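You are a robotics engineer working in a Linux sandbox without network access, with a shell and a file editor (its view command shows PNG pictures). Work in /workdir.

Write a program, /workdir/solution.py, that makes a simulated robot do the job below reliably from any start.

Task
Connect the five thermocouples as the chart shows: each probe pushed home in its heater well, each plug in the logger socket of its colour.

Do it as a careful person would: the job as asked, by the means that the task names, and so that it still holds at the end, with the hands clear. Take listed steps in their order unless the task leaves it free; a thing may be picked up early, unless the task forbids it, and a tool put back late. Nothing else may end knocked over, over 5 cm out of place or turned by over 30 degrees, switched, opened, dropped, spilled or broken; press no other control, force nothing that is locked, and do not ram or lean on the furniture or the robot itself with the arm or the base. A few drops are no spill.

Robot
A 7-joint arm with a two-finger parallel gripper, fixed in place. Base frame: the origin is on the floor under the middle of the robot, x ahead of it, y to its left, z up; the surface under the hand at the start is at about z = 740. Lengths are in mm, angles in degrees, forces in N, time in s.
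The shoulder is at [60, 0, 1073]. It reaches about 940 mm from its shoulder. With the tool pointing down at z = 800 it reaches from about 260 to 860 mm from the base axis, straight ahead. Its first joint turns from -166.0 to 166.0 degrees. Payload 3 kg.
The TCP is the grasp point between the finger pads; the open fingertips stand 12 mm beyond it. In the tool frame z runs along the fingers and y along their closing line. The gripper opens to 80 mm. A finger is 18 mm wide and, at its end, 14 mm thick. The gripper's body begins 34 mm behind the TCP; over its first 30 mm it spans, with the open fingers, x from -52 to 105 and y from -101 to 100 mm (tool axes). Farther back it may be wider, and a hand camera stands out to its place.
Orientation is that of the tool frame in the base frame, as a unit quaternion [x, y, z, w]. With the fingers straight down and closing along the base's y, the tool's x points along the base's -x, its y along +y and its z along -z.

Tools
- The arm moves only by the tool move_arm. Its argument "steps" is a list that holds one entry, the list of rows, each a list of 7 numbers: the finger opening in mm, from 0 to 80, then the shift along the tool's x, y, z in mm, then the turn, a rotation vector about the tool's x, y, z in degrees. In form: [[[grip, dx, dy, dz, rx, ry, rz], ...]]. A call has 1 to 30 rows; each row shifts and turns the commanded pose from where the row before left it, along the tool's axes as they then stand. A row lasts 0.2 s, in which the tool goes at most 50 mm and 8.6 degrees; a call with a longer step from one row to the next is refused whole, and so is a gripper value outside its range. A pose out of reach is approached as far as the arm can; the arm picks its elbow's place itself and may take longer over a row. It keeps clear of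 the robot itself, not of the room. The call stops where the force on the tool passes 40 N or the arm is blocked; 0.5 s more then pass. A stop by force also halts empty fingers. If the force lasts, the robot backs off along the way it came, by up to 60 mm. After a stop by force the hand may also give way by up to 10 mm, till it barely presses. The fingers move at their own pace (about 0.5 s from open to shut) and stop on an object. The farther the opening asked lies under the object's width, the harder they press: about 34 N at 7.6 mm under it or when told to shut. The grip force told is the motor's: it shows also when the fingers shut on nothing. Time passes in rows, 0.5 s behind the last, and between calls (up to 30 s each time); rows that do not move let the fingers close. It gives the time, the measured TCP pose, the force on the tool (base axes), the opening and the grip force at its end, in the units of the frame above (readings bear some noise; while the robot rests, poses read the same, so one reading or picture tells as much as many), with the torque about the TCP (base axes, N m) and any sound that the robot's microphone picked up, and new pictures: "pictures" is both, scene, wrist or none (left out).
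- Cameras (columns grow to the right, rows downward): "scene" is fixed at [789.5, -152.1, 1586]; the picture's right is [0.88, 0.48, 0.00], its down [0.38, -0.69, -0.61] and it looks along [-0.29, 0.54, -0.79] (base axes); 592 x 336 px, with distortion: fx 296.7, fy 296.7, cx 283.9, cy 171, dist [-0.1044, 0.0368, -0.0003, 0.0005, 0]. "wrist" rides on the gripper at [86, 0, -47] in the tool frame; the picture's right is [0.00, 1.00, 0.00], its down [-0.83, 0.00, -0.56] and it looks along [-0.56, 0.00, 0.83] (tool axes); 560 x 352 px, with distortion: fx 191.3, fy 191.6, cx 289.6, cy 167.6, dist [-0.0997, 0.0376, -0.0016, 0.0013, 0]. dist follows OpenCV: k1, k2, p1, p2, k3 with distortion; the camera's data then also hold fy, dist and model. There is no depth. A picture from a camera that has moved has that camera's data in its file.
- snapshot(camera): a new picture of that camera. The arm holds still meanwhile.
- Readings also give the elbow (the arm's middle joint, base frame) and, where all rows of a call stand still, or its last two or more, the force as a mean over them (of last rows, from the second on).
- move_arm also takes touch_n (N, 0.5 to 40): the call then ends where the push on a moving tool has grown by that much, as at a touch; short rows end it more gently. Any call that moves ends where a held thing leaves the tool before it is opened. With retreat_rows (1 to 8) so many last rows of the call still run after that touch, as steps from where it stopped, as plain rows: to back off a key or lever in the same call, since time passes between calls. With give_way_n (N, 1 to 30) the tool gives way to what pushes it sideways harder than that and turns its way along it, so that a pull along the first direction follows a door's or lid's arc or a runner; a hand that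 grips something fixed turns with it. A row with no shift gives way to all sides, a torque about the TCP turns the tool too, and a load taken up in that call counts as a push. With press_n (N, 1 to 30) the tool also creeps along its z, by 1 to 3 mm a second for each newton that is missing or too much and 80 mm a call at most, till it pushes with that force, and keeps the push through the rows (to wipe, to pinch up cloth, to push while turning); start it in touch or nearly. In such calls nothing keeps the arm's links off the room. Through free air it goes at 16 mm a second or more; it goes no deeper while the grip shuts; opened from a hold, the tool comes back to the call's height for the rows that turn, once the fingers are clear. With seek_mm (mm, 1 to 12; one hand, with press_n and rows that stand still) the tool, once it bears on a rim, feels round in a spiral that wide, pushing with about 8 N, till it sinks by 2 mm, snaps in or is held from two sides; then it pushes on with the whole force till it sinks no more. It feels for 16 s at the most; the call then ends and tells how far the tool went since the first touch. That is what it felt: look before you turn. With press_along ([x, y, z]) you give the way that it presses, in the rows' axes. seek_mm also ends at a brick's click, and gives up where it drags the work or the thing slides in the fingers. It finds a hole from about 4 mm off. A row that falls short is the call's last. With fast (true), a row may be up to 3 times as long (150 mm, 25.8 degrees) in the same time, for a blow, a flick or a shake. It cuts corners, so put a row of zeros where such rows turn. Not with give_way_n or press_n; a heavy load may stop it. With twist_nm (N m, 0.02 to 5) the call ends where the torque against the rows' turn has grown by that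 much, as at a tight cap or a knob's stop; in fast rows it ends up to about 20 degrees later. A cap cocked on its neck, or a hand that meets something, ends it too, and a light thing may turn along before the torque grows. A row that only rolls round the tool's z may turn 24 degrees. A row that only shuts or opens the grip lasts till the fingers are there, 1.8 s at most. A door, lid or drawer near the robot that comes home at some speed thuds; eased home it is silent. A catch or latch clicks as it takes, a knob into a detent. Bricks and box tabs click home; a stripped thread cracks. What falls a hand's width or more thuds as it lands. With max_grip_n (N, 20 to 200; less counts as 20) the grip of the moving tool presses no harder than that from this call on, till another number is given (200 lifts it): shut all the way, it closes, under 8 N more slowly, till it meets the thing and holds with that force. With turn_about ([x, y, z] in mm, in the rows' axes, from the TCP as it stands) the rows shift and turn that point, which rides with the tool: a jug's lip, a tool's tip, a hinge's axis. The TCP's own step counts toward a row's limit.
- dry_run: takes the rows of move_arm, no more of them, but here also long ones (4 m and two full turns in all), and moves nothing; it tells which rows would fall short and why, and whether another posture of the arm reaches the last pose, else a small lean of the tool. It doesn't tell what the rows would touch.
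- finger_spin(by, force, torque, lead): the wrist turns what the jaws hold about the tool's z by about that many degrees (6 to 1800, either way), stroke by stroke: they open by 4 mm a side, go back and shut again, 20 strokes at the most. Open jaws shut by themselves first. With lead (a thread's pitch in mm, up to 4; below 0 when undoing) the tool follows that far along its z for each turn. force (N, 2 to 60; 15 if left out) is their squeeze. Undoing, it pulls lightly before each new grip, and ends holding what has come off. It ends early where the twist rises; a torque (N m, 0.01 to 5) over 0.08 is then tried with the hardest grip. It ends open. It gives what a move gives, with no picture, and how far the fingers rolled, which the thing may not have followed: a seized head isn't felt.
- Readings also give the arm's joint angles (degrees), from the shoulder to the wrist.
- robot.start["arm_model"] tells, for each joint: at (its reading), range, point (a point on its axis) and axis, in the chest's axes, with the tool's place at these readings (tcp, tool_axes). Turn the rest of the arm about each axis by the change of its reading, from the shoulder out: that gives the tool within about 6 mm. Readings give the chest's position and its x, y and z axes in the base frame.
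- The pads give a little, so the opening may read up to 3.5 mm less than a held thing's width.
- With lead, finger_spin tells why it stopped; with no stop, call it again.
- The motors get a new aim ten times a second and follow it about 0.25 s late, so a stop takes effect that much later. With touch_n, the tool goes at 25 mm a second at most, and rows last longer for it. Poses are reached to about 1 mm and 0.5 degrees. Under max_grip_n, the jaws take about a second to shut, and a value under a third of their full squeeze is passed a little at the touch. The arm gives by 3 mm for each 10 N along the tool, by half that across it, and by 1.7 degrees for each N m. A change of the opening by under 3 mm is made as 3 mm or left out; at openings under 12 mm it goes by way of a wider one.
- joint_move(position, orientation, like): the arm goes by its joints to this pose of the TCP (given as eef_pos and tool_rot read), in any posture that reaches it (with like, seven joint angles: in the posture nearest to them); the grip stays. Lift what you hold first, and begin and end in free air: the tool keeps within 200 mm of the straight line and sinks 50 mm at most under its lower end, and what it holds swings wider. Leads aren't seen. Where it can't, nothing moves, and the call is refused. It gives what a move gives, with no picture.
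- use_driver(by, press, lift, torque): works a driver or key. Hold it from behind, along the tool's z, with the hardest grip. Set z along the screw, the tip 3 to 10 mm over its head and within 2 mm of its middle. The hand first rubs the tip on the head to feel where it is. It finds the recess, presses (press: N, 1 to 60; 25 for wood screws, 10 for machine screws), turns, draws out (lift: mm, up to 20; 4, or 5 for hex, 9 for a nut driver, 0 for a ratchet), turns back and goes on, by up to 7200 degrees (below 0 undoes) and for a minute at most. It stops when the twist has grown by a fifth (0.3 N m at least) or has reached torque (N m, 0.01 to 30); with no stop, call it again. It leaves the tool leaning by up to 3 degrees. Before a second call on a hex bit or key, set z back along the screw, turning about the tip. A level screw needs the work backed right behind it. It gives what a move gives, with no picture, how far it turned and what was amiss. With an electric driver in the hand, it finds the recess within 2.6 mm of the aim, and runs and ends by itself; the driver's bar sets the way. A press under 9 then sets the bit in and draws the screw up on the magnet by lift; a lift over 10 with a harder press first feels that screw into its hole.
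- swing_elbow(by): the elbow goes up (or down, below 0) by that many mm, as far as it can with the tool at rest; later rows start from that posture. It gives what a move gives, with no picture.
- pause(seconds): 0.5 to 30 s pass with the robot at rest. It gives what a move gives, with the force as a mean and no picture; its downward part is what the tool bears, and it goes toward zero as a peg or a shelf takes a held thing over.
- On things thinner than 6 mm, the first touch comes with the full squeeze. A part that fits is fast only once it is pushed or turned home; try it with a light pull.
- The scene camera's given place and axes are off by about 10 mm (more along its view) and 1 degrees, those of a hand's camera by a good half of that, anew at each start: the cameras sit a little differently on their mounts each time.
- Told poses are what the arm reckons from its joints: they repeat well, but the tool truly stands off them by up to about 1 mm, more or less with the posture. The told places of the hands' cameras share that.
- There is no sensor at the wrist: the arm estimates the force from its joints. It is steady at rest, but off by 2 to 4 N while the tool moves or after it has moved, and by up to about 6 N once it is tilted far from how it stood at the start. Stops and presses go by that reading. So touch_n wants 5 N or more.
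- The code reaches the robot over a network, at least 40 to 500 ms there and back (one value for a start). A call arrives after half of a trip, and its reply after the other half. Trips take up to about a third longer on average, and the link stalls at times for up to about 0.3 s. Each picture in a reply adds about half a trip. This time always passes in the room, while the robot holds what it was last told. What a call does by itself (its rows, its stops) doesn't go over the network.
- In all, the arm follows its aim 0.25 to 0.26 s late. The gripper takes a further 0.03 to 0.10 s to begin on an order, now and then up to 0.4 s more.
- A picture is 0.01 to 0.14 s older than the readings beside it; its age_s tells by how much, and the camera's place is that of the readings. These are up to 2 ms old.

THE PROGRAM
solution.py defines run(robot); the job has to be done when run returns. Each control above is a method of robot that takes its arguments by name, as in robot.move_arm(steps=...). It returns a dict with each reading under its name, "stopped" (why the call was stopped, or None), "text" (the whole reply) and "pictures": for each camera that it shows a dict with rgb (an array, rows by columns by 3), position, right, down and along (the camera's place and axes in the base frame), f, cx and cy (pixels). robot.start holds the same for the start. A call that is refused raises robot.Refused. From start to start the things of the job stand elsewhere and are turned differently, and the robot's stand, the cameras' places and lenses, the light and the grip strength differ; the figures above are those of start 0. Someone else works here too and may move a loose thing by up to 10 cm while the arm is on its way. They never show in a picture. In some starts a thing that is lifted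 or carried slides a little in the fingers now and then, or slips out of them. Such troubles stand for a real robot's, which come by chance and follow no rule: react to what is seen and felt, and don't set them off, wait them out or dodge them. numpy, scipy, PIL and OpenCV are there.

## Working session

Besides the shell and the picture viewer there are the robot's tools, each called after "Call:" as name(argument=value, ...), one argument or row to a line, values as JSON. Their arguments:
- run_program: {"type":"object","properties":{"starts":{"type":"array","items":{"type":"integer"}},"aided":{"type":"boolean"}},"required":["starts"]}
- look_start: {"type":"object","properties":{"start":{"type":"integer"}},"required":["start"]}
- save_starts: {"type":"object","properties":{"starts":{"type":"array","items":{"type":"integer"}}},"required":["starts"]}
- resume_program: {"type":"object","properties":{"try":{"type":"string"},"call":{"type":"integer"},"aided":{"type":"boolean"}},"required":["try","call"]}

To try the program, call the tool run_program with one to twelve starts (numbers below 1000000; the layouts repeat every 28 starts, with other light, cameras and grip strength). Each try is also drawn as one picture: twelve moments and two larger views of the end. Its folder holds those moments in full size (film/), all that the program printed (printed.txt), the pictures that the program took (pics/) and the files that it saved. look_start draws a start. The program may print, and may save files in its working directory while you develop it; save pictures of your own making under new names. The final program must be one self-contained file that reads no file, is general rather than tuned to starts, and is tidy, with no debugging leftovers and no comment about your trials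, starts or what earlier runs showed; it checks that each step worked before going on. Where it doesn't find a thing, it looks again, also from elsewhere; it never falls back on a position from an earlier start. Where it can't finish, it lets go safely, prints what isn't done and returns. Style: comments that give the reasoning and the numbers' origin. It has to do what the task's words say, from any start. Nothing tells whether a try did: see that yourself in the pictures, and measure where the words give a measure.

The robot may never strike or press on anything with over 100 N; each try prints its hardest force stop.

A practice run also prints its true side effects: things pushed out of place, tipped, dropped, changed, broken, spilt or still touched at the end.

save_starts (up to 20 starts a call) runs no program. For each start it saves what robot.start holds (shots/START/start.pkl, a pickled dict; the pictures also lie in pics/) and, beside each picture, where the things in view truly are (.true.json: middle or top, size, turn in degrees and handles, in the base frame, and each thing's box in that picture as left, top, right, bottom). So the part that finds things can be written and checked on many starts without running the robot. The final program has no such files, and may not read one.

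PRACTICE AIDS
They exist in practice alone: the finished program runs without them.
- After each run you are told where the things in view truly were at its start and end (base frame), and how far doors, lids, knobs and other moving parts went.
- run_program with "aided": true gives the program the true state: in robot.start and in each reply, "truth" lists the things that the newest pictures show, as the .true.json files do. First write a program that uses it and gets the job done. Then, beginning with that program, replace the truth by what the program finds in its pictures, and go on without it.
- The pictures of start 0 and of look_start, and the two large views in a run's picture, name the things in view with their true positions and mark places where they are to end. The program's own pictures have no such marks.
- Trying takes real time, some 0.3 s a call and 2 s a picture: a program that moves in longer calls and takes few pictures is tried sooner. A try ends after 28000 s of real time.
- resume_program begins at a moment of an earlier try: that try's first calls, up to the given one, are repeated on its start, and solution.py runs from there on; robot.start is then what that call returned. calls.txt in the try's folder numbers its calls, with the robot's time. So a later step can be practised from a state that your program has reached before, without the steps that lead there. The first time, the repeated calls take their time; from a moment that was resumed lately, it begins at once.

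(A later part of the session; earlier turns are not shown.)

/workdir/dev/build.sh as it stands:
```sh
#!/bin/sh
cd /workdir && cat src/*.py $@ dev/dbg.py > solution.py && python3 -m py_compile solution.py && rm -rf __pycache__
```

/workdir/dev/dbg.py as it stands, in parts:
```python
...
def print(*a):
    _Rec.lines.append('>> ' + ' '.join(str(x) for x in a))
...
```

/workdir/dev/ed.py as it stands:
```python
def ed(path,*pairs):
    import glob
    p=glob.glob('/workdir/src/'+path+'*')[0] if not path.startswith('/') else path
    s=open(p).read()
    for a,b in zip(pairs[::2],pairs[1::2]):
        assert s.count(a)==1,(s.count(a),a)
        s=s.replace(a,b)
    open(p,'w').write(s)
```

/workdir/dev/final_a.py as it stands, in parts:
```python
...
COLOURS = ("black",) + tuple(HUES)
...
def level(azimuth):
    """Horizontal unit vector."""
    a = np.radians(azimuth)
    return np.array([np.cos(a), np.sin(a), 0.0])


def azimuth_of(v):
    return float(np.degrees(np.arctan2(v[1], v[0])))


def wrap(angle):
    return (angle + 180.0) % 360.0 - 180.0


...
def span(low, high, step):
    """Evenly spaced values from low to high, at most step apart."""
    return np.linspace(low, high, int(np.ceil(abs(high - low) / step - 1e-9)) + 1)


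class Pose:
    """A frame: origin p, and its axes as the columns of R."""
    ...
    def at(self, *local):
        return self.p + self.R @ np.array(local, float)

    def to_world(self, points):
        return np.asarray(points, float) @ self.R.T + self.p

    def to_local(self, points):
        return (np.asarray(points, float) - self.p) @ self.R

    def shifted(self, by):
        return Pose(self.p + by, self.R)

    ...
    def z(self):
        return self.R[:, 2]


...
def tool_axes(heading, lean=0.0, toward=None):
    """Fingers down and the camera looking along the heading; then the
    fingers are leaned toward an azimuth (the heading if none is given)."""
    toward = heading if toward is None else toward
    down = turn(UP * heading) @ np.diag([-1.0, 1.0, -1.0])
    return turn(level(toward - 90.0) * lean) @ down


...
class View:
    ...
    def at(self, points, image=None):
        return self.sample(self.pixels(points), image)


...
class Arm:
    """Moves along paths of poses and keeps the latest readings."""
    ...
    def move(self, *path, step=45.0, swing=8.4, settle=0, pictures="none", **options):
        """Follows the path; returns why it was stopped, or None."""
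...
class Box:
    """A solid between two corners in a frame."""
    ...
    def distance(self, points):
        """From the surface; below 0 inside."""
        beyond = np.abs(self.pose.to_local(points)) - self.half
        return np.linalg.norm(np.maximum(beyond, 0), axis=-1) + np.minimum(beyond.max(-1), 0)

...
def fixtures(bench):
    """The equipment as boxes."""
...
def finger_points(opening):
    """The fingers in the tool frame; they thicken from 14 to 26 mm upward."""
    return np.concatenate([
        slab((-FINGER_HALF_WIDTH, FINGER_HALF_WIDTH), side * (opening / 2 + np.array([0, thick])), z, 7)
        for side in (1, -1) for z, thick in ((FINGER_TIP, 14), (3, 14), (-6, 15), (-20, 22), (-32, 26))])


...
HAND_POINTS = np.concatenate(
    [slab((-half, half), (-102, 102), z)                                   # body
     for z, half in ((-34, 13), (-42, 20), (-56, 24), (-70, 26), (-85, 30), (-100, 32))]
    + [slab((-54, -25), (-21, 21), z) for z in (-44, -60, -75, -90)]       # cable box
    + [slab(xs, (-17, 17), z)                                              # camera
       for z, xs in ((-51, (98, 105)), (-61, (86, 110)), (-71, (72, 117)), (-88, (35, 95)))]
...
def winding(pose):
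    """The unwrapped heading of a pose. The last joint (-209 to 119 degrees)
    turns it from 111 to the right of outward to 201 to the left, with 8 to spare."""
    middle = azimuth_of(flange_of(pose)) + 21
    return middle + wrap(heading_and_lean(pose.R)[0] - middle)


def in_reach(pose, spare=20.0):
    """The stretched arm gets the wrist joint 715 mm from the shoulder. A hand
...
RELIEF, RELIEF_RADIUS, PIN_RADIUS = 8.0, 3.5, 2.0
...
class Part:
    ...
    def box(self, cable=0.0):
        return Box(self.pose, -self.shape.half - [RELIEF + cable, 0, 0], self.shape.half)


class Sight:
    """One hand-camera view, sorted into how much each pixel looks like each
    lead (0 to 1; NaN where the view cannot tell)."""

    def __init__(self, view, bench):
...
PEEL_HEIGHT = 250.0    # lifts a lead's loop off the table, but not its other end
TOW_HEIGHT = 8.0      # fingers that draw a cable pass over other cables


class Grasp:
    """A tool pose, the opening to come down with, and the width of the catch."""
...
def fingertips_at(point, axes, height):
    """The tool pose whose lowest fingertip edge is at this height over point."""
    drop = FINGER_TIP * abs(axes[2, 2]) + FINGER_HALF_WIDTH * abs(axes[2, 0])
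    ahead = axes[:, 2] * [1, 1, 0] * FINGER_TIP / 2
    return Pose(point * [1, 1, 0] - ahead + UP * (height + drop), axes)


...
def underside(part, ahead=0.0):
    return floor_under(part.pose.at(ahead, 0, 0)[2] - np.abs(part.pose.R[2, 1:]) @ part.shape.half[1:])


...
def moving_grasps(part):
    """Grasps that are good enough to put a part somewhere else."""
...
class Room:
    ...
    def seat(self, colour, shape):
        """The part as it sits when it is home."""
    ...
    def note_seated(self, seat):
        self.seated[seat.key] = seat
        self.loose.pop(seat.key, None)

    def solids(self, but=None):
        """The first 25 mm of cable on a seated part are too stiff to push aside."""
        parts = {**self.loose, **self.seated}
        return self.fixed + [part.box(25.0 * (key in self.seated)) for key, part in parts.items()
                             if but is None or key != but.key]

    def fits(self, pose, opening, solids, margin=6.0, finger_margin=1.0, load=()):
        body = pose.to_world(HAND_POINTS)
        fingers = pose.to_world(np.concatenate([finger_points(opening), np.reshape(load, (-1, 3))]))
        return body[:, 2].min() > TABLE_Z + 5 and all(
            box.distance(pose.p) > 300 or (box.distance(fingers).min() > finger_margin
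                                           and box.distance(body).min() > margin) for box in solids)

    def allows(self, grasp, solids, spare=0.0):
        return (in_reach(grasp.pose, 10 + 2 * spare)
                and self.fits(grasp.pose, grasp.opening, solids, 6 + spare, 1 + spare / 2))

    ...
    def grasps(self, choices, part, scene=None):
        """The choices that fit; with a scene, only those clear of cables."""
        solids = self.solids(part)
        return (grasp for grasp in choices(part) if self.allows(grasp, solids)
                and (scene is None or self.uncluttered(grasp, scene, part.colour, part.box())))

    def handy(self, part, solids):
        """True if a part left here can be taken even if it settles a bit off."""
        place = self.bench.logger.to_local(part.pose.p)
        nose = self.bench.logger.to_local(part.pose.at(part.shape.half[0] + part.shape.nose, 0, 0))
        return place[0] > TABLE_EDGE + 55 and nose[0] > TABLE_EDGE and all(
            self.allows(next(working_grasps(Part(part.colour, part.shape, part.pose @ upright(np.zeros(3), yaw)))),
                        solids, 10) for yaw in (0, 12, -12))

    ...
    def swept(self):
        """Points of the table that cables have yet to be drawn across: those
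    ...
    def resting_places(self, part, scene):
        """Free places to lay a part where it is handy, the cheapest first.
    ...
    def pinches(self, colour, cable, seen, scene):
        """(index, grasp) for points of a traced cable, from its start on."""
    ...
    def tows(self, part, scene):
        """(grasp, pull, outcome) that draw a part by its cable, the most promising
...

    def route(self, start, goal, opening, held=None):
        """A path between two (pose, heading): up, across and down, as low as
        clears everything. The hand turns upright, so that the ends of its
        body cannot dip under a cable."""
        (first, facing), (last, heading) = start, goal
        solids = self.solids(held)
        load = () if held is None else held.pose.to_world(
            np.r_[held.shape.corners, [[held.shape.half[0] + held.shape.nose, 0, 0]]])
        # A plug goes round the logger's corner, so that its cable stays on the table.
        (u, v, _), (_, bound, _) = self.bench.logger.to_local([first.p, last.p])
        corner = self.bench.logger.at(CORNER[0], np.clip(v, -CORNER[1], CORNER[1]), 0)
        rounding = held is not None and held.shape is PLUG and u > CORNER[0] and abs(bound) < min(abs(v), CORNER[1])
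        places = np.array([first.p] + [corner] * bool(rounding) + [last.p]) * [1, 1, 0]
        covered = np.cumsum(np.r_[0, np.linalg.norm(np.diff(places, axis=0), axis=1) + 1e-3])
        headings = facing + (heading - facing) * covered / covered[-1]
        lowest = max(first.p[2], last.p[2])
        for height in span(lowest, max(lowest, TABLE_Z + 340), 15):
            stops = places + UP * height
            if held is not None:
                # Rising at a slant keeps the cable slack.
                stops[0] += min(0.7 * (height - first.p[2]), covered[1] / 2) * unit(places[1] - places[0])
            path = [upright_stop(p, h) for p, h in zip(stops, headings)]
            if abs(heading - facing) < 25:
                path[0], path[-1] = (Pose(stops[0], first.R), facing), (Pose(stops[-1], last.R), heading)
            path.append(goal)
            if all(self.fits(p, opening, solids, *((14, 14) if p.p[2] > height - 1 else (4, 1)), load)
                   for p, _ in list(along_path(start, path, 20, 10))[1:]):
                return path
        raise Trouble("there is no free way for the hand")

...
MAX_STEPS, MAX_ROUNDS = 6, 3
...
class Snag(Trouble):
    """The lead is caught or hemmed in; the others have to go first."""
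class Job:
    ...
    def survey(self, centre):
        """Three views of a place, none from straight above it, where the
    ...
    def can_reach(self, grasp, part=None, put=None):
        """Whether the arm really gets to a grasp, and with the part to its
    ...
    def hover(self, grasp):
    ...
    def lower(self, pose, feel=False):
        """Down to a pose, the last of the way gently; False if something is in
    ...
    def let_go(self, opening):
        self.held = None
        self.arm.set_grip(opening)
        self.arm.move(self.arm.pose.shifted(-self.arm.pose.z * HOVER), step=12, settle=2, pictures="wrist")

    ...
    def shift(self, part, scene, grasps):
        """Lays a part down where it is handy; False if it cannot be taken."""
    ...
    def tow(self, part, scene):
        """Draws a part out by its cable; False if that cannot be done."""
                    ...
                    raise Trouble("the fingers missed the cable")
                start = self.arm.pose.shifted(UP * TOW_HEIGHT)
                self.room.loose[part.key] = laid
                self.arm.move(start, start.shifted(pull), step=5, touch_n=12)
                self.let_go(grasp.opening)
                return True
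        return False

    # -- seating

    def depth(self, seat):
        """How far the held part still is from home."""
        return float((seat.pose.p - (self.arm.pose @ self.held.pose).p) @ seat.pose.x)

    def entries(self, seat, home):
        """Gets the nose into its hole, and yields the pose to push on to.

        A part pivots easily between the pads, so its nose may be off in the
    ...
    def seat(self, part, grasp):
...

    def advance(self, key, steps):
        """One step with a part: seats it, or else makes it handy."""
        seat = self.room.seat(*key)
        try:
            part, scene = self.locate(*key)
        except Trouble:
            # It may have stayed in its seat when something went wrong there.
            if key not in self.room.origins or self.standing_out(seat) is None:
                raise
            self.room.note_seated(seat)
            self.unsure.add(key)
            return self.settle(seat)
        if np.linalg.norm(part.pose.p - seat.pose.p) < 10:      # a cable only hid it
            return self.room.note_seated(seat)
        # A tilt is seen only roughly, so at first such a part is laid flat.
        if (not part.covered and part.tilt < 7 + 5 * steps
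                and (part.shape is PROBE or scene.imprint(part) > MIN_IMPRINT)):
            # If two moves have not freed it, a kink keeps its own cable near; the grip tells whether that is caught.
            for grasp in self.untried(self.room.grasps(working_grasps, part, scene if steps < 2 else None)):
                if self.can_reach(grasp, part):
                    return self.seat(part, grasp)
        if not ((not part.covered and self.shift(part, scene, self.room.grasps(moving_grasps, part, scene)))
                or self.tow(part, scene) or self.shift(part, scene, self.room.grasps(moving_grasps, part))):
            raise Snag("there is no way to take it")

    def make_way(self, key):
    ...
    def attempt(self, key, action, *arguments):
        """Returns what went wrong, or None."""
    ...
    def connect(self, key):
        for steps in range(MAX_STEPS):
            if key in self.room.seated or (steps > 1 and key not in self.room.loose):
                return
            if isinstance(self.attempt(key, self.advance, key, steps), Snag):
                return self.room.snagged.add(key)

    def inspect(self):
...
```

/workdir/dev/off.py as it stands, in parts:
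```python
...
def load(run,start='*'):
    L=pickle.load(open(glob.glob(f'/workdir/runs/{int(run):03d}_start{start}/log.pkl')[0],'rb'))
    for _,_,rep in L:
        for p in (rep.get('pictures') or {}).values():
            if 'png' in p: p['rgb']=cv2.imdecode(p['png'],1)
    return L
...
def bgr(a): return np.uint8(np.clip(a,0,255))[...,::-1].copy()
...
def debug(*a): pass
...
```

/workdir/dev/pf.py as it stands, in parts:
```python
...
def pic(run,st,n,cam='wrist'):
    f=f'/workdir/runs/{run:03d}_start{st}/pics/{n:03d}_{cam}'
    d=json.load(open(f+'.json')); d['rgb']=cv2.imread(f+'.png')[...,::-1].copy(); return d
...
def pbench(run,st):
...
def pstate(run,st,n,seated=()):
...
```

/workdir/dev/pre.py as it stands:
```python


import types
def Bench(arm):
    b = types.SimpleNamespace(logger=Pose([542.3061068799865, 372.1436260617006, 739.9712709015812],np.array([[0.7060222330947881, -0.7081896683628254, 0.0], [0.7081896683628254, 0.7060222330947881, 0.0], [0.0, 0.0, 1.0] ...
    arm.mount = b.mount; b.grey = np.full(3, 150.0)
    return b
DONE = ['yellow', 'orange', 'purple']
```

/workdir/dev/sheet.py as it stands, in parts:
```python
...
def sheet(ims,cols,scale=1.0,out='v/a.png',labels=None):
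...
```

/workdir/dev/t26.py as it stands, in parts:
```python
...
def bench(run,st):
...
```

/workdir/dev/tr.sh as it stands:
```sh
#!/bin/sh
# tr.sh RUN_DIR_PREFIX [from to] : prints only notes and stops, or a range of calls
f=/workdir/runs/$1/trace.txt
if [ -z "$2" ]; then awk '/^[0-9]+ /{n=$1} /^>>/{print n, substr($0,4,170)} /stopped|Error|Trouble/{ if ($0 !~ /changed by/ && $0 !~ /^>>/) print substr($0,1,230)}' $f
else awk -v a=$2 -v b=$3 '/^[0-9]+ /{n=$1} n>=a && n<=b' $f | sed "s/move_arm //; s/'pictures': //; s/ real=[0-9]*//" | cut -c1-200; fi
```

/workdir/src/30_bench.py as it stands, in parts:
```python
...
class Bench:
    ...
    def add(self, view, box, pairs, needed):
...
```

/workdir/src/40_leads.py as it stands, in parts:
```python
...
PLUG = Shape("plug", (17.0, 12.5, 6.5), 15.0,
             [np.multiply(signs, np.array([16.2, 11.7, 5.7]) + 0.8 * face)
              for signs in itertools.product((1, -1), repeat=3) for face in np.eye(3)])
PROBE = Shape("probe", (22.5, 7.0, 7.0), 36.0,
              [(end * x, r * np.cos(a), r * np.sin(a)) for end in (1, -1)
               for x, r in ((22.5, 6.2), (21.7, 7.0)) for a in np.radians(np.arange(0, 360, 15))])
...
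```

View /workdir/v/b.png

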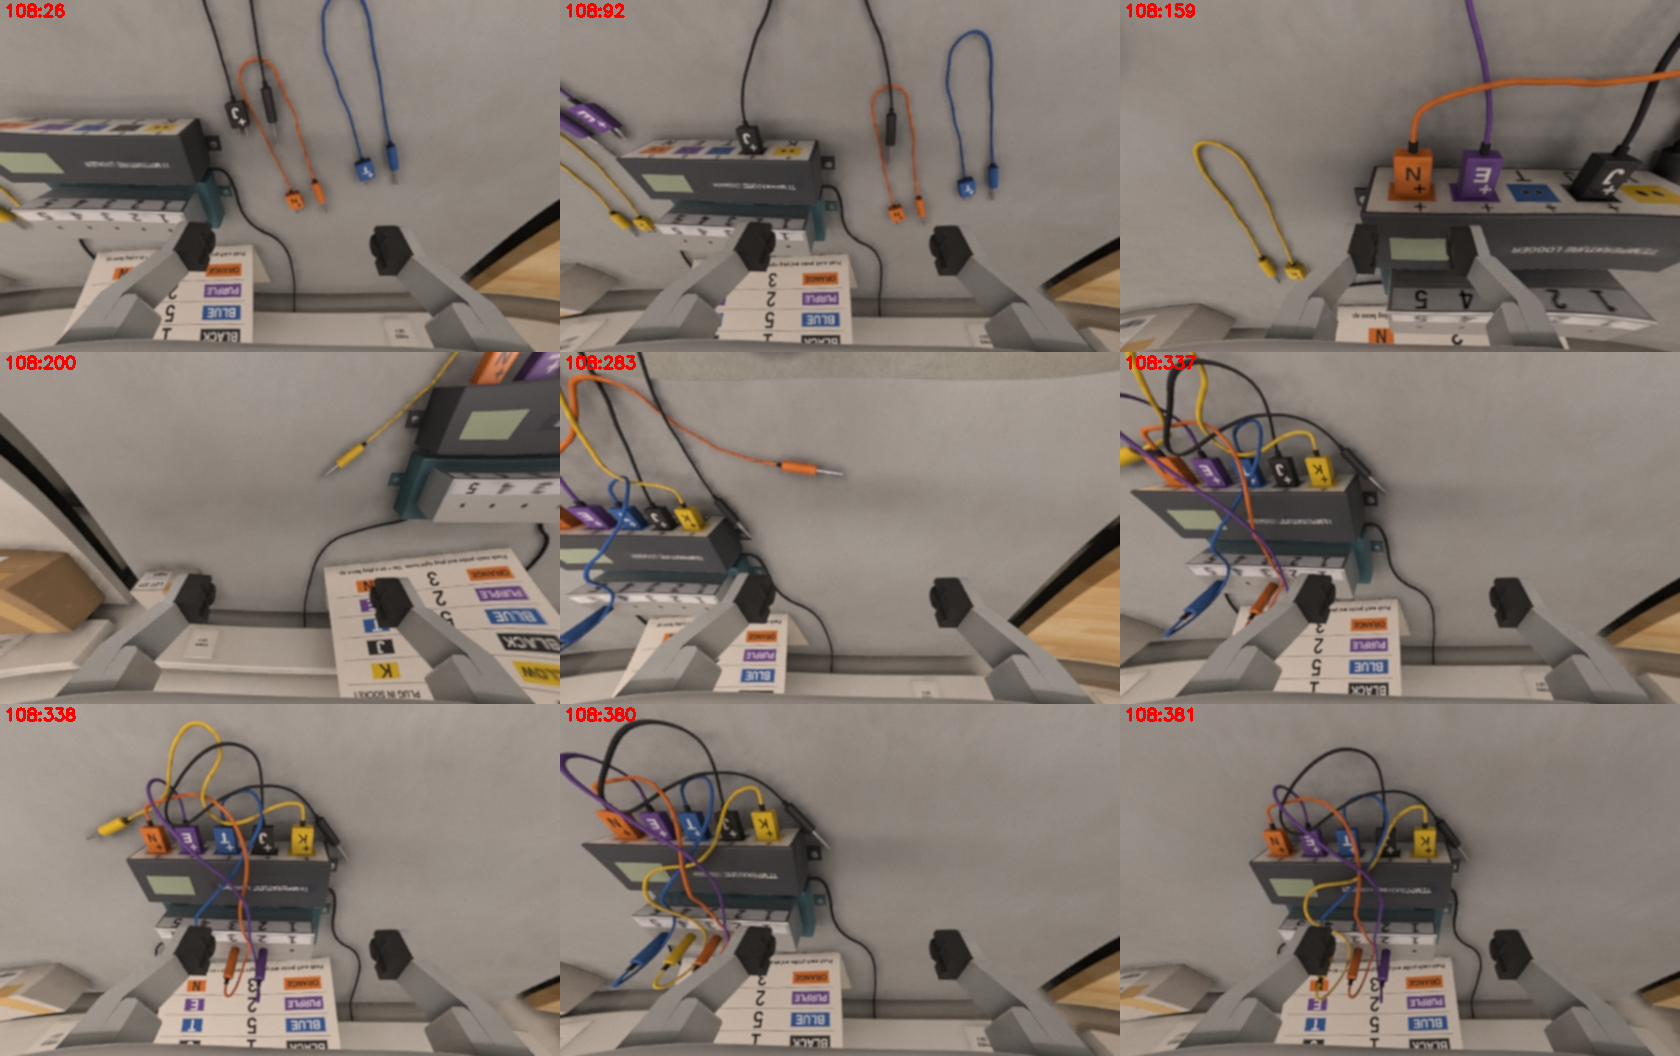

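View /workdir/v/a.png

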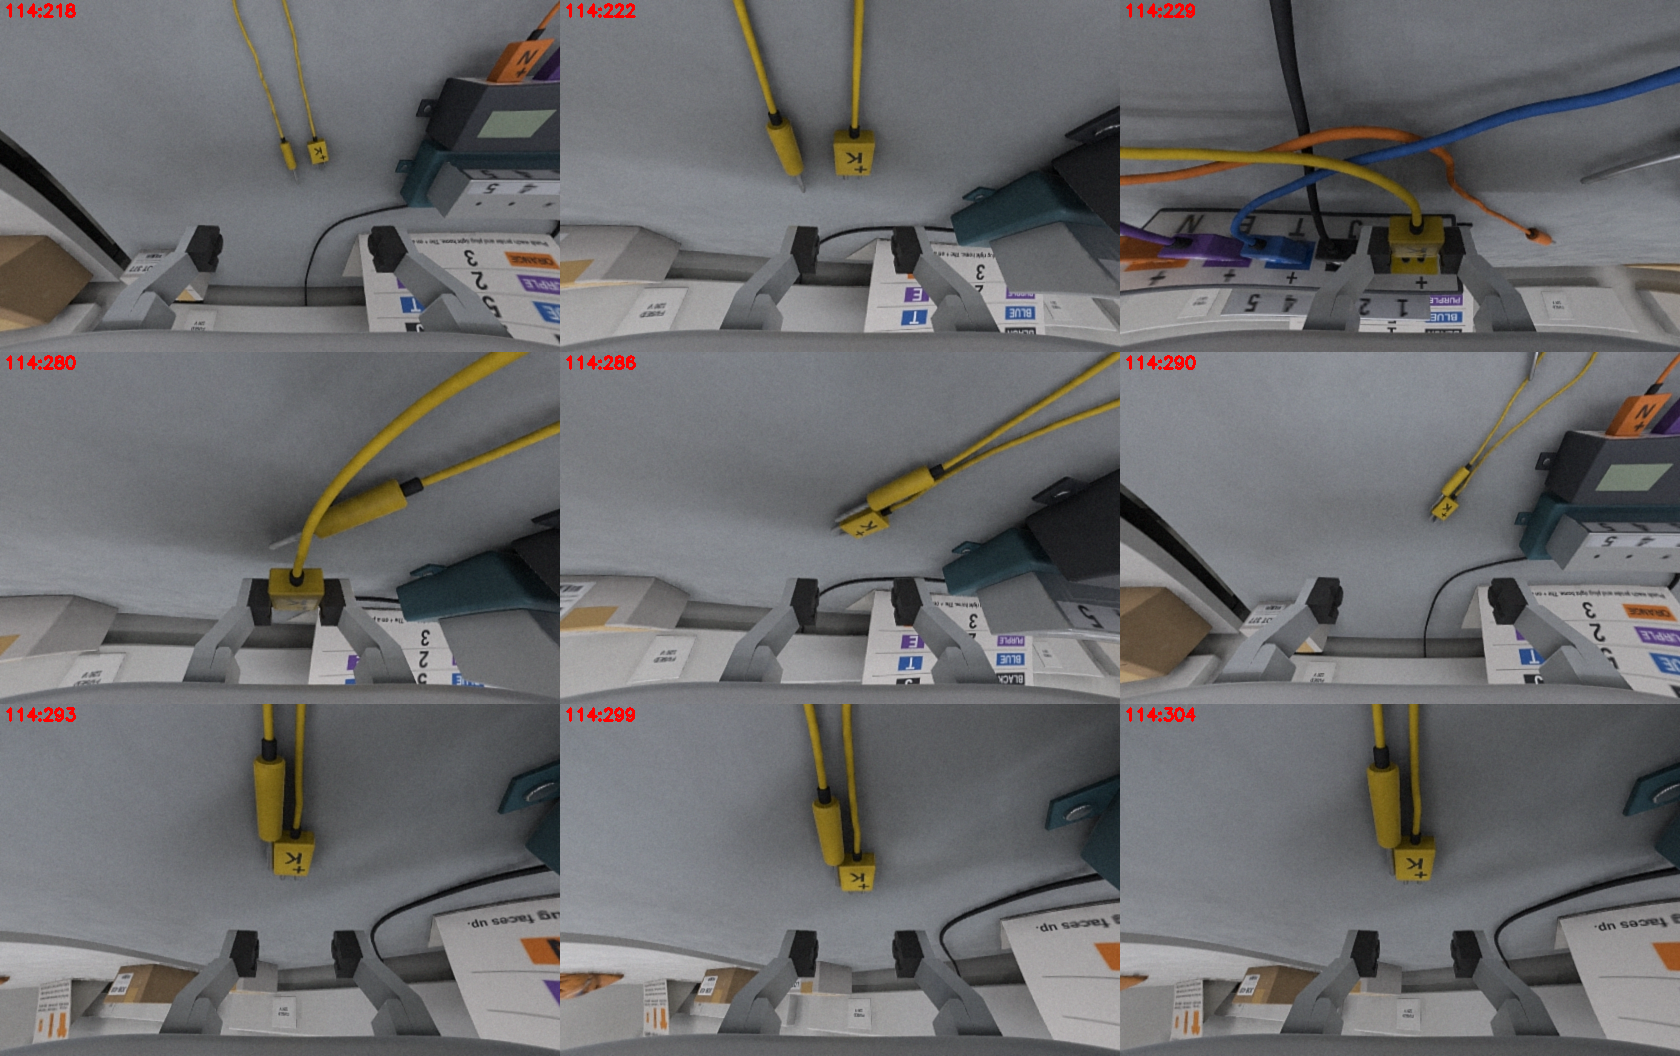

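```bash
cd /workdir/dev && sed -n 336,370p ../src/40_leads.py; tail -50 ../runs/034_start108/calls.txt | awk '{printf "%s:%s ", $1, substr($4,1,3)}'; echo; cat > t41.py <<'EOF'
from pf import *
allk=[(c,s) for c in COLOURS for s in (PLUG,PROBE)]
b,sc,room,here=pstate(34,108,381,[k for k in allk if k!=('black',PROBE)])
p=room.loose['black',PROBE]; L=b.logger
print(L.to_local(p.pose.p).round(1),wrap(azimuth_of(p.pose.x)-azimuth_of(L.x)),p.match,p.free,p.tilt)
for name,ch in (('work',working_grasps),('move',moving_grasps)):
    print(name,len(list(room.grasps(ch,p))),len(list(room.grasps(ch,p,sc))))
sol=room.solids(p); names=list(fixtures(b))+[k[0]+k[1].name for k in {**room.loose,**room.seated} if k!=p.key]
for g in moving_grasps(p):
    if g.width>20:
        body=g.pose.to_world(HAND_POINTS); f=g.pose.to_world(finger_points(g.opening))
        print((g.pose.z@L.R).round(2),in_reach(g.pose,10),[(n,round(s.distance(f).min(),1),round(s.distance(body).min(),1)) for n,s in zip(names,sol) if s.distance(f).min()<1 or s.distance(body).min()<6], round(body[:,2].min()-740))
cable,seen=sc.cable(p); print(L.to_local(cable[::3]).round().tolist(),seen[::3].round(1))
print([(i,L.to_local(g.pose.p).round()) for i,g in room.pinches('black',cable,seen,sc)])
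print(len(list(room.tows(p,sc))))
print([(L.to_local(l.pose.p).round(),c) for l,c in itertools.islice(room.resting_places(p,sc),5)])
b,sc,room,here=pstate(34,108,92,[('black',PLUG)]); p=room.loose['black',PROBE]
print(L.to_local(p.pose.p).round(1),p.free,len(list(room.grasps(moving_grasps,p,sc))),room.swept().query(p.pose.to_world([[0,0,0],[55,0,0]]))[0])
EOF
python3 t41.py
```

```text
            looks = self.looks(part.colour, ends, 0.12)
            gain = (np.sqrt(looks) - 2.0 * (1 - (turned * ways[parent]).sum(1))
                    - 0.012 * np.minimum(ends[:, 2] - lowest, 6))
            order = np.argsort(-(totals[parent] + gain))
            cells = np.round(np.c_[ends / 1.5, turned * 4][order]) @ (41.0 ** np.arange(6))
            keep = order[np.sort(np.unique(cells, return_index=True)[1])[:150]]
            paths = np.concatenate([paths[parent[keep]], ends[keep, None]], 1)
            seen = np.c_[seen[parent[keep]], looks[keep]]
            ways, totals = turned[keep], totals[parent[keep]] + gain[keep]
        return paths[0], seen[0]

    def cable(self, part):
        """The cable from a part, up to where 40 mm of it are not seen."""
        points, seen = self.follow(part, CABLE_LENGTH - 30)
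        good = np.flatnonzero(seen > 0.2)
        gaps = np.flatnonzero(np.diff(good) > 8)
        last = good[gaps[0] if len(gaps) else -1]
        return points[:last + 1], seen[:last + 1]

    def free_length(self, part):
        """The length from the nose to the first lead that lies on top: at a
        crossing the upper colour is the one seen."""
        half, nose = part.shape.half, part.shape.nose
        xs = span(half[0] + nose, -half[0] - RELIEF, 1.0)
        ridge = part.pose.p + xs[:, None] * part.pose.x + UP * np.where(abs(xs) < half[0], half[2] + 2, 4)[:, None]
        cable, _ = self.follow(part, FREE_ENOUGH - len(xs))
        stations = span(0, len(cable) - 1, 0.2)
        line = np.r_[ridge, np.stack([np.interp(stations, np.arange(len(cable)), c) for c in cable.T], 1) + UP]
        others = {name: self.looks(name, line) for name in COLOURS if name != part.colour}
        if "black" in others:
            others["black"][:len(xs) + 3] = 0      # print, relief and shadows are dark, too
        above = np.flatnonzero(np.max(list(others.values()), 0) > self.looks(part.colour, line) + 0.3)
        return float(above[0]) if len(above) else FREE_ENOUGH


326:mov 327:mov 328:mov 329:mov 330:mov 331:mov 332:mov 333:mov 334:mov 335:mov 336:mov 337:mov 338:mov 339:joi 340:mov 341:mov 342:mov 343:mov 344:mov 345:mov 346:mov 347:mov 348:mov 349:mov 350:mov 351:mov 352:mov 353:mov 354:mov 355:mov 356:mov 357:mov 358:mov 359:mov 360:mov 361:mov 362:mov 363:mov 364:mov 365:mov 366:mov 367:mov 368:mov 369:mov 370:mov 371:mov 372:mov 373:mov 374:mov 375:mov 
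[-14.3 128.    7. ] 40.42576482669469 0.612198599437738 200.0 0.00011479366880998443
work 0 0
move 0 0
[-0.22  0.26 -0.94] True [('logger', np.float64(-1.7), np.float64(-24.0)), ('heater base', np.float64(39.2), np.float64(-0.4)), ('yellowplug', np.float64(-4.8), np.float64(6.9))] 34
[-0.22  0.26 -0.94] True [('logger', np.float64(-1.7), np.float64(-13.2)), ('yellowplug', np.float64(-4.8), np.float64(6.9))] 45
[ 0.22 -0.26 -0.94] True [('yellowplug', np.float64(-1.2), np.float64(11.6))] 45
[ 0.22 -0.26 -0.94] True [('yellowplug', np.float64(-1.2), np.float64(11.6))] 34
[-0.34  0.4  -0.85] True [('logger', np.float64(-7.9), np.float64(-26.6)), ('logger lugs', np.float64(5.2), np.float64(3.1)), ('heater base', np.float64(31.6), np.float64(-15.1)), ('heater', np.float64(53.8), np.float64(0.0)), ('blackplug', np.float64(9.4), np.float64(-0.1)), ('yellowplug', np.float64(-6.4), np.float64(-0.1)), ('purpleprobe', np.float64(128.2), np.float64(3.3))] 8
[-0.34  0.4  -0.85] True [('logger', np.float64(-7.9), np.float64(-28.8)), ('heater', np.float64(53.8), np.float64(0.0)), ('blackplug', np.float64(9.4), np.float64(-0.1)), ('yellowplug', np.float64(-6.4), np.float64(-0.1)), ('purpleprobe', np.float64(128.2), np.float64(3.3))] 29
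[ 0.34 -0.4  -0.85] True [('yellowplug', np.float64(-0.8), np.float64(11.5))] 29
[ 0.34 -0.4  -0.85] True [('yellowplug', np.float64(-0.8), np.float64(11.5))] 8
[-0.11  0.13 -0.98] True [('logger', np.float64(4.1), np.float64(-4.1)), ('yellowplug', np.float64(-1.7), np.float64(11.4))] 54
[-0.11  0.13 -0.98] True [('logger', np.float64(4.1), np.float64(-4.1)), ('yellowplug', np.float64(-1.7), np.float64(11.4))] 54
[ 0.11 -0.13 -0.98] True [('yellowplug', np.float64(-0.7), np.float64(12.9))] 54
[ 0.11 -0.13 -0.98] True [('yellowplug', np.float64(-0.7), np.float64(12.9))] 54
[-0.02  0.03 -1.  ] True [('logger', np.float64(9.1), np.float64(-0.8)), ('yellowplug', np.float64(0.1), np.float64(13.9))] 56
[-0.02  0.03 -1.  ] True [('logger', np.float64(9.1), np.float64(-0.8)), ('yellowplug', np.float64(0.1), np.float64(13.9))] 56
[ 0.02 -0.03 -1.  ] True [('logger', np.float64(10.5), np.float64(1.9)), ('yellowplug', np.float64(0.1), np.float64(14.0))] 56
[ 0.02 -0.03 -1.  ] True [('logger', np.float64(10.5), np.float64(1.9)), ('yellowplug', np.float64(0.1), np.float64(14.0))] 56
[[-37.0, 108.0, 7.0], [-49.0, 99.0, 8.0], [-59.0, 89.0, 12.0], [-67.0, 77.0, 16.0], [-72.0, 64.0, 22.0], [-74.0, 50.0, 28.0], [-74.0, 37.0, 35.0], [-71.0, 24.0, 42.0], [-66.0, 11.0, 46.0], [-60.0, -3.0, 47.0], [-53.0, -14.0, 54.0], [-44.0, -26.0, 55.0], [-39.0, -35.0, 45.0], [-37.0, -46.0, 35.0], [-32.0, -56.0, 25.0], [-26.0, -62.0, 12.0], [-23.0, -71.0, 1.0], [-24.0, -86.0, 2.0], [-25.0, -101.0, 2.0], [-22.0, -116.0, 2.0]] [1.  0.9 0.9 0.9 0.9 0.9 1.  0.9 0.9 0.3 1.  1.  0.8 1.  1.  0.8 0.6 0.4
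 0.5 0.5]
[]
0
[(array([-60., 180.,   7.]), np.float64(-60.0)), (array([-60., 260.,   7.]), np.float64(0.0)), (array([-60., 180.,   7.]), np.float64(-75.0)), (array([-60., 200.,   7.]), np.float64(-60.0)), (array([-40., 260.,   7.]), np.float64(-15.0))]
[-18.4 230.3   7. ] 116.0 68 [3.08850433 2.5827888 ]
```

```bash
cd /workdir/dev && ./tr.sh 033_start1 92 176 | grep -E ">>|pictures" | cut -c1-130 | head -70; rm -f ../v/a.png; cat > t42.py <<'EOF'
from pf import *
ims=[];lab=[]
def crop(rgb): return cv2.resize(bgr(rgb[190:300,225:365]),None,fx=3,fy=3,interpolation=cv2.INTER_CUBIC)
for st,n in ((108,192),(108,193),(114,189),(114,209),(114,229),(114,230),(114,280)):
    ims.append(crop(pic(34,st,n)['rgb'])); lab.append(f'{st}:{n}')
L=load(33,1)
for i in list(range(96,104))+list(range(164,172))+list(range(144,149)):
    p=(L[i][2].get('pictures') or {}).get('wrist')
    if p: ims.append(crop(p['rgb'])); lab.append(f'1:{i}')
sheet(ims,4,1,labels=lab)
EOF
python3 t42.py
```

```text
>> hover 0.82 [-0.5 -0.3 -0. ] -0.0
>> held T[ 0  0 -1] y-28.0 t93
>> held T[ 1  0 -2] y-45.0 t98
>> entered 0 0 4.3 [-1.6 -0.4 -1.2]
>> entered -2 0 2.3 [-0.4 -2.  -2. ]
>> entered 2 0 1.8 [-1.6 -0.9 -0.8]
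>> entered -4 0 1.1 [-2.  -1.4 -0.6]
>> entered 4 0 1.4 [-1.1 -1.2 -0.5]
>> entered -4.5 0 2.5 [-1.9 -0.8 -2. ]
>> entered -6 0 0.9 [-0.4 -3.3 -1.1]
>> entered 6 0 1.5 [-0.6 -1.1 -0.7]
>> entered -1 1.7 4.3 [-0.  -3.7 -1.5]
>> entered -1 -1.7 3.0 [-0.6 -0.1 -0.6]
>> entered 1 1.7 0.7 [-2.1 -1.5  0.5]
>> entered 1 -1.7 1.0 [-1.  -1.7  0.2]
>> entered -8 0 1.2 [-0.6 -1.6 -0.9]
>> entered 8 0 1.8 [-0.7 -1.  -0.2]
>> entered -10 0 1.9 [-1.8 -2.7 -1.4]
>> entered 10 0 2.3 [-1.3 -0.1  0.5]
>> orange plug: it does not go in
>> == orange plug [180. 270.   7.] 45 0.9 free 200.0 T[ 0  0 -1] y0.0 t90
>> hover 0.84 [-0.7 -0.1 -0.1] -0.1
>> held T[1 1 0] y0.0 t90
>> held T[0 0 0] y-45.0 t90
>> entered 0 0 7.8 [-5.  -1.4 -0.4]
>> pushed -1.1 [-2.3 -1.   0.8] snap
>> pushed -1.2 [-2.6 -0.2 -0.6] snap
>> out 0.0 T[1 0 0] y-45.0 t91
```

View /workdir/v/a.png

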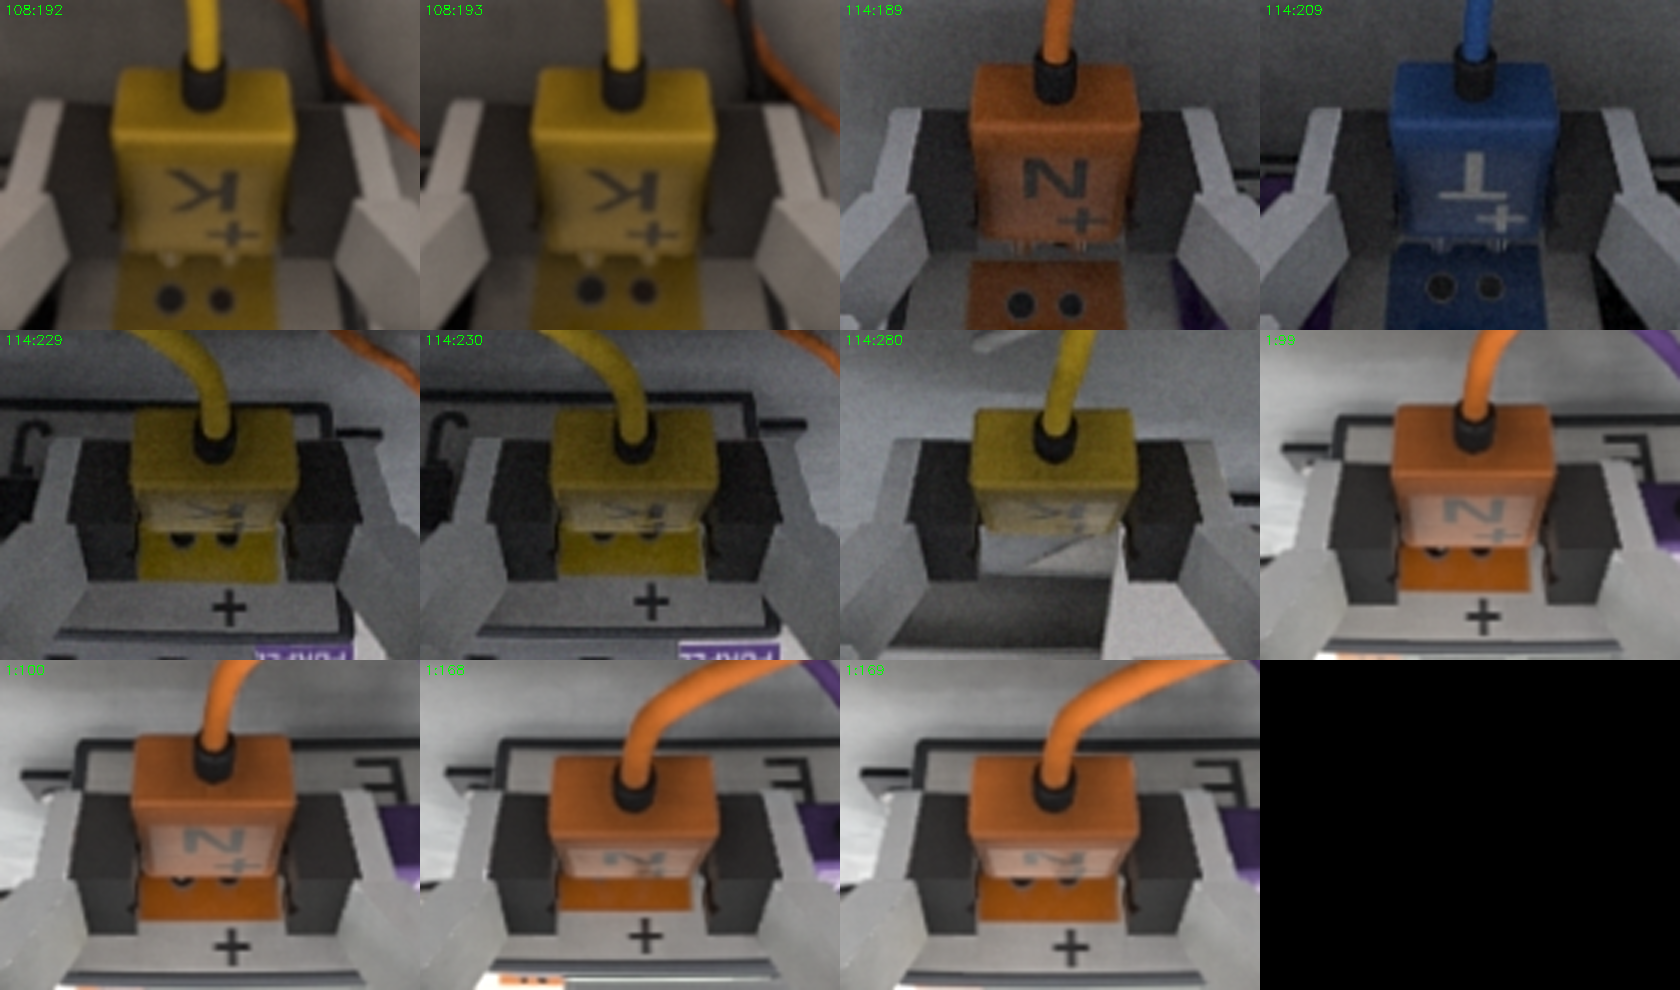

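```bash
cd /workdir/dev && cat mkres.py x2.py; grep -n "\.box(" ../src/*.py; python3 - <<'EOF'
from ed import ed
ed('40', '''        return Box(self.pose, -self.shape.half - [RELIEF + cable, 0, 0], self.shape.half)
''', '''        return Box(self.pose, -self.shape.half - [RELIEF + cable, 0, 0], self.shape.half)

    def nose_box(self):
        """The metal and the gap under it; it is some 4 mm a side narrower than the body."""
        (x, y, z), nose = self.shape.half, self.shape.nose
        return Box(self.pose, (x, 4 - y, -z), (x + nose, y - 4, PIN_RADIUS))
''')
ed('50', '''        parts = {**self.loose, **self.seated}
        return self.fixed + [part.box(25.0 * (key in self.seated)) for key, part in parts.items()
                             if but is None or key != but.key]
''', '''        loose, seated = ([part for part in parts.values() if but is None or part.key != but.key]
                         for parts in (self.loose, self.seated))
        return (self.fixed + [part.box(25.0) for part in seated]
                + [box for part in loose for box in (part.box(), part.nose_box())])

    def neighbours(self, part):
        """The loose parts that leave no room for a finger beside it."""
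        def spine(other):
            return other.pose.p + np.outer(span(-other.shape.half[0], other.shape.half[0] + other.shape.nose, 4),
                                           other.pose.x)

        return [other for other in self.loose.values() if other.key != part.key
                and part.box().distance(spine(other)).min() < other.shape.half[1] + 10]
''',
'''        return (grasp for grasp in choices(part) if self.allows(grasp, solids)
''', '''        return (grasp for grasp in choices(part)
                if self.allows(grasp, solids) and self.fits(grasp.pose, grasp.width, solids)
''',
'''    def route(self, start, goal, opening, held=None):
''', '''    def nudges(self, part):
        """(grasp, push) for shut fingers to shove a part with, those first that
        gain the most room. At 4 mm up they pass over cables, but not under a tip."""
        solids, own, facing = self.solids(part), (part.box(), part.nose_box()), azimuth_of(self.bench.logger.x)
        half, plans = part.shape.half[0], []
        for ahead, azimuth in itertools.product(span(5 - half, half + part.shape.nose - 10, 12), span(0, 345, 15)):
            point, way = part.pose.at(ahead, 0, 0), level(facing + azimuth)
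            gaps = np.min([box.distance(point + np.outer(span(0, NUDGE, 10), way)) for box in solids], 0)
            if gaps.min() > min(gaps[0] - 1, 15):
                # Pushed far from its middle, a part turns more than it goes.
                plans.append((0.3 * abs(ahead) - gaps[-1], point, way))
        for _, point, way in sorted(plans, key=lambda plan: plan[0]):
            for back, lean, heading in itertools.product((20, 30, 40), (0, 20, -20), (0, 90, -90, 45, -45)):
                start = fingertips_at(point - back * way, tool_axes(facing + heading, lean), underside(part) + 4)
                if self.fits(start, 0, own, finger_margin=2) and all(
                        self.allows(Grasp(start.shifted(k * way), 0, 0), solids) for k in span(0, back + NUDGE, 8)):
                    yield Grasp(start, 0, 0), (back + NUDGE) * way
                    break

    def route(self, start, goal, opening, held=None):
''',
'''TOW_HEIGHT = 8.0      # fingers that draw a cable pass over other cables
''', '''TOW_HEIGHT = 8.0       # fingers that draw a cable pass over other cables
NUDGE = 60.0           # takes a part from the logger's wall to where the hand fits
''')
ed('60', '''    # -- seating
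''', '''    def nudge(self, part):
        """Shoves a part out of a tight spot; False if that cannot be done."""
        plans = (plan for plan in self.room.nudges(part) if not any(map(plan[0].resembles, self.failed)))
        for grasp, push in itertools.islice(plans, 6):
            if self.can_reach(grasp):
                self.failed.append(grasp)
                debug("nudge", self.bench.logger.to_local(grasp.pose.p).round(), (push @ self.bench.logger.R).round())
                self.hover(grasp)
                if self.lower(grasp.pose):
                    self.arm.move(grasp.pose.shifted(push), step=5, touch_n=10)
                self.let_go(grasp.opening)
                return True
        return False

    def free(self, part, scene):
        """Does the least disturbing thing that makes a part handier."""
        def shift_cleanly(one):
            return not one.covered and self.shift(one, scene, self.room.grasps(moving_grasps, one, scene))

        if not (any(map(shift_cleanly, [part] + self.room.neighbours(part))) or self.tow(part, scene)
                or self.shift(part, scene, self.room.grasps(moving_grasps, part)) or self.nudge(part)):
            raise Snag("there is no way to take it")

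    # -- seating
''',
'''        if not ((not part.covered and self.shift(part, scene, self.room.grasps(moving_grasps, part, scene)))
                or self.tow(part, scene) or self.shift(part, scene, self.room.grasps(moving_grasps, part))):
            raise Snag("there is no way to take it")
''', '''        self.free(part, scene)
''',
'''    def advance(self, key, steps):
        """One step with a part: seats it, or else makes it handy."""
''', '''    def advance(self, key, steps, misses):
        """One step with a part: seats it, or else makes it handy."""
''',
'''        # A tilt is seen only roughly, so at first such a part is laid flat.
''', '''        # Three misses in a row mean that something unseen is in the way where it lies.
        if misses > 2 and (self.nudge(part) or self.tow(part, scene)):
            return
        # A tilt is seen only roughly, so at first such a part is laid flat.
''',
'''        for steps in range(MAX_STEPS):
            if key in self.room.seated or (steps > 1 and key not in self.room.loose):
                return
            if isinstance(self.attempt(key, self.advance, key, steps), Snag):
                return self.room.snagged.add(key)
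''', '''        misses = 0
        for steps in range(MAX_STEPS):
            if key in self.room.seated or (steps > 1 and key not in self.room.loose):
                return
            trouble = self.attempt(key, self.advance, key, steps, misses)
            if isinstance(trouble, Snag):
                return self.room.snagged.add(key)
            misses = misses + 1 if trouble else 0
''')
EOF
cat > t43.py <<'EOF'
from pf import *
allk=[(c,s) for c in COLOURS for s in (PLUG,PROBE)]
for st,n,seated,key in ((108,381,[k for k in allk if k!=('black',PROBE)],('black',PROBE)),(114,291,[(c,PLUG) for c in COLOURS if c!='yellow'],('yellow',PLUG)),(114,313,[(c,PLUG) for c in COLOURS if c!='yellow'],('yellow',PLUG))):
    b,sc,room,here=pstate(34,st,n,seated); L=b.logger
    for k,p in room.loose.items(): print(st,k[0],k[1].name,L.to_local(p.pose.p).round(),round(wrap(azimuth_of(p.pose.x)-azimuth_of(L.x))),round(p.match,2),p.free,round(p.tilt))
    p=room.loose[key]
    for q in [p]+room.neighbours(p): print(q.colour,q.shape.name,[(len(list(room.grasps(ch,q))),len(list(room.grasps(ch,q,sc)))) for ch in (working_grasps,moving_grasps)], [(g.width,q.pose.to_local(g.pose.p).round()) for g in itertools.islice(room.grasps(moving_grasps,q,sc),2)])
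    t=time.time()
    for g,push in itertools.islice(room.nudges(p),6): print('  nudge',L.to_local(g.pose.p).round(),(push@L.R).round(),round(wrap(winding(g.pose)-azimuth_of(L.x))),(g.pose.z@L.R).round(1),round(time.time()-t,1))
EOF
python3 t43.py
```

```text
from off import *
L,b=bench_of(int(sys.argv[1]),int(sys.argv[2]))
s=', '.join('%s=%s'%(k,'Pose(%r,np.array(%r))'%(v.p.tolist(),v.R.tolist()) if isinstance(v,Pose) else repr({a:int(c) for a,c in v.items()})) for k,v in vars(b).items())
open('pre.py','w').write('\n\nimport types\ndef Bench(arm):\n    b = types.SimpleNamespace(%s)\n    arm.mount = b.mount; b.grey = np.full(3, 150.0)\n    return b\n'%s)


def run(robot):
    job = Job(Arm(robot))
    for c in COLOURS: job.room.note_seated(job.room.seat(c, PLUG))
    for c in DONE: job.room.note_seated(job.room.seat(c, PROBE))
    seat = job.room.seat(DONE[-1], PROBE)
    job.swings[seat.key] = [0, 0]
    job.views([job.bench.logger.at(-60, 0, 300)]); job.settle(seat)
    job.over_heater()
../src/50_plan.py:134:        return self.fixed + [part.box(25.0 * (key in self.seated)) for key, part in parts.items()
../src/50_plan.py:178:                and (scene is None or self.uncluttered(grasp, scene, part.colour, part.box())))
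108 black probe [-14. 128.   7.] 40 0.61 200.0 0
black probe [(0, 0), (0, 0)] []
  nudge [ 52. 154.  18.] [-87.  23.   0.] 90 [-0.  -0.3 -0.9] 1.5
  nudge [ 44. 154.  18.] [-90.   0.   0.] 90 [-0.  -0.3 -0.9] 1.7
  nudge [ 53. 162.  18.] [-90.   0.   0.] 90 [-0.  -0.3 -0.9] 1.8
  nudge [ 53. 165.  18.] [-97. -26.   0.] 90 [-0.  -0.3 -0.9] 2.0
  nudge [ 52. 169.  18.] [-87. -23.   0.] 90 [-0.  -0.3 -0.9] 2.1
114 yellow plug [ 112. -275.    7.] -31 0.79 200.0 0
114 yellow probe [  70. -265.    7.] -35 0.7 200.0 0
yellow plug [(0, 0), (0, 0)] []
yellow probe [(2, 0), (83, 43)] [(np.float64(14.0), array([-0., -0.,  9.])), (np.float64(14.0), array([-0., -0.,  9.]))]
  nudge [ 144. -299.   18.] [-57.  57.   0.] -45 [ 0.2 -0.2 -0.9] 1.4
114 yellow plug [ 111. -271.   10.] -34 0.82 200.0 12
114 yellow probe [  71. -263.    7.] -32 0.73 200.0 0
yellow plug [(0, 0), (0, 0)] []
yellow probe [(0, 0), (80, 40)] [(np.float64(14.0), array([-0.,  0.,  9.])), (np.float64(14.0), array([-0.,  0.,  9.]))]
```

```bash
cd /workdir/dev && sed -n 190,275p ../runs/034_start114/calls.txt | awk '{printf "%s:%s:%s ", $1, int($2), substr($4,1,1)}'; cat > mkres2.py <<'EOF'
from pf import *
def txt(run,st):
    b=pbench(run,st)
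    return 'types.SimpleNamespace(%s)'%', '.join('%s=%s'%(k,'Pose(%r,np.array(%r))'%(v.p.tolist(),v.R.tolist()) if isinstance(v,Pose) else 'np.array(%r)'%v.tolist() if k=='grey' else repr({a:int(c) for a,c in v.items()})) for k,v in vars(b).items())
open('pre.py','w').write('''

import types
def Bench(arm):
    b = %s if arm.reply["clock"] > 1000 else %s
    arm.mount = b.mount
    return b
def run(robot):
    job = Job(Arm(robot))
    late = robot.start["clock"] > 1000
    key = ("black", PROBE) if late else ("yellow", PLUG)
    for k in itertools.product(COLOURS, (PLUG, PROBE) if late else (PLUG,)):
        if k != key: job.room.note_seated(job.room.seat(*k))
    job.survey(job.bench.logger.at(0, 130, 0) if late else job.bench.logger.at(100, -270, 0))
    job.connect(key)
    job.connect(key)
'''%(txt(34,108),txt(34,114)))
EOF
python3 mkres2.py && ./build.sh dev/pre.py && echo built
```

```text
190:542:m 191:550:m 192:551:m 193:552:m 194:555:m 195:556:m 196:557:m 197:559:m 198:560:m 199:561:m 200:562:m 201:563:m 202:565:m 203:566:m 204:567:m 205:569:m 206:571:m 207:571:m 208:573:m 209:575:m 210:576:m 211:578:m 212:579:m 213:580:m 214:582:m 215:584:m 216:585:m 217:586:m 218:588:m 219:589:m 220:590:m 221:592:m 222:592:m 223:593:m 224:595:m 225:596:m 226:599:m 227:601:m 228:602:m 229:604:m 230:606:m 231:607:m 232:610:m 233:611:m 234:612:m 235:615:m 236:617:m 237:618:m 238:620:m 239:620:d 240:640:m 241:641:m 242:643:m 243:644:m 244:650:m 245:651:m 246:654:m 247:657:j 248:658:m 249:660:m 250:661:m 251:669:d 252:672:m 253:674:m 254:676:m 255:681:m 256:682:m 257:684:m 258:687:m 259:689:m 260:691:m 261:697:d 262:700:m 263:703:m 264:705:m 265:710:m 266:711:m 267:713:m 268:716:m 269:718:m 270:720:m 271:727:d 272:730:m 273:732:m 274:734:m 275:740:m built
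```

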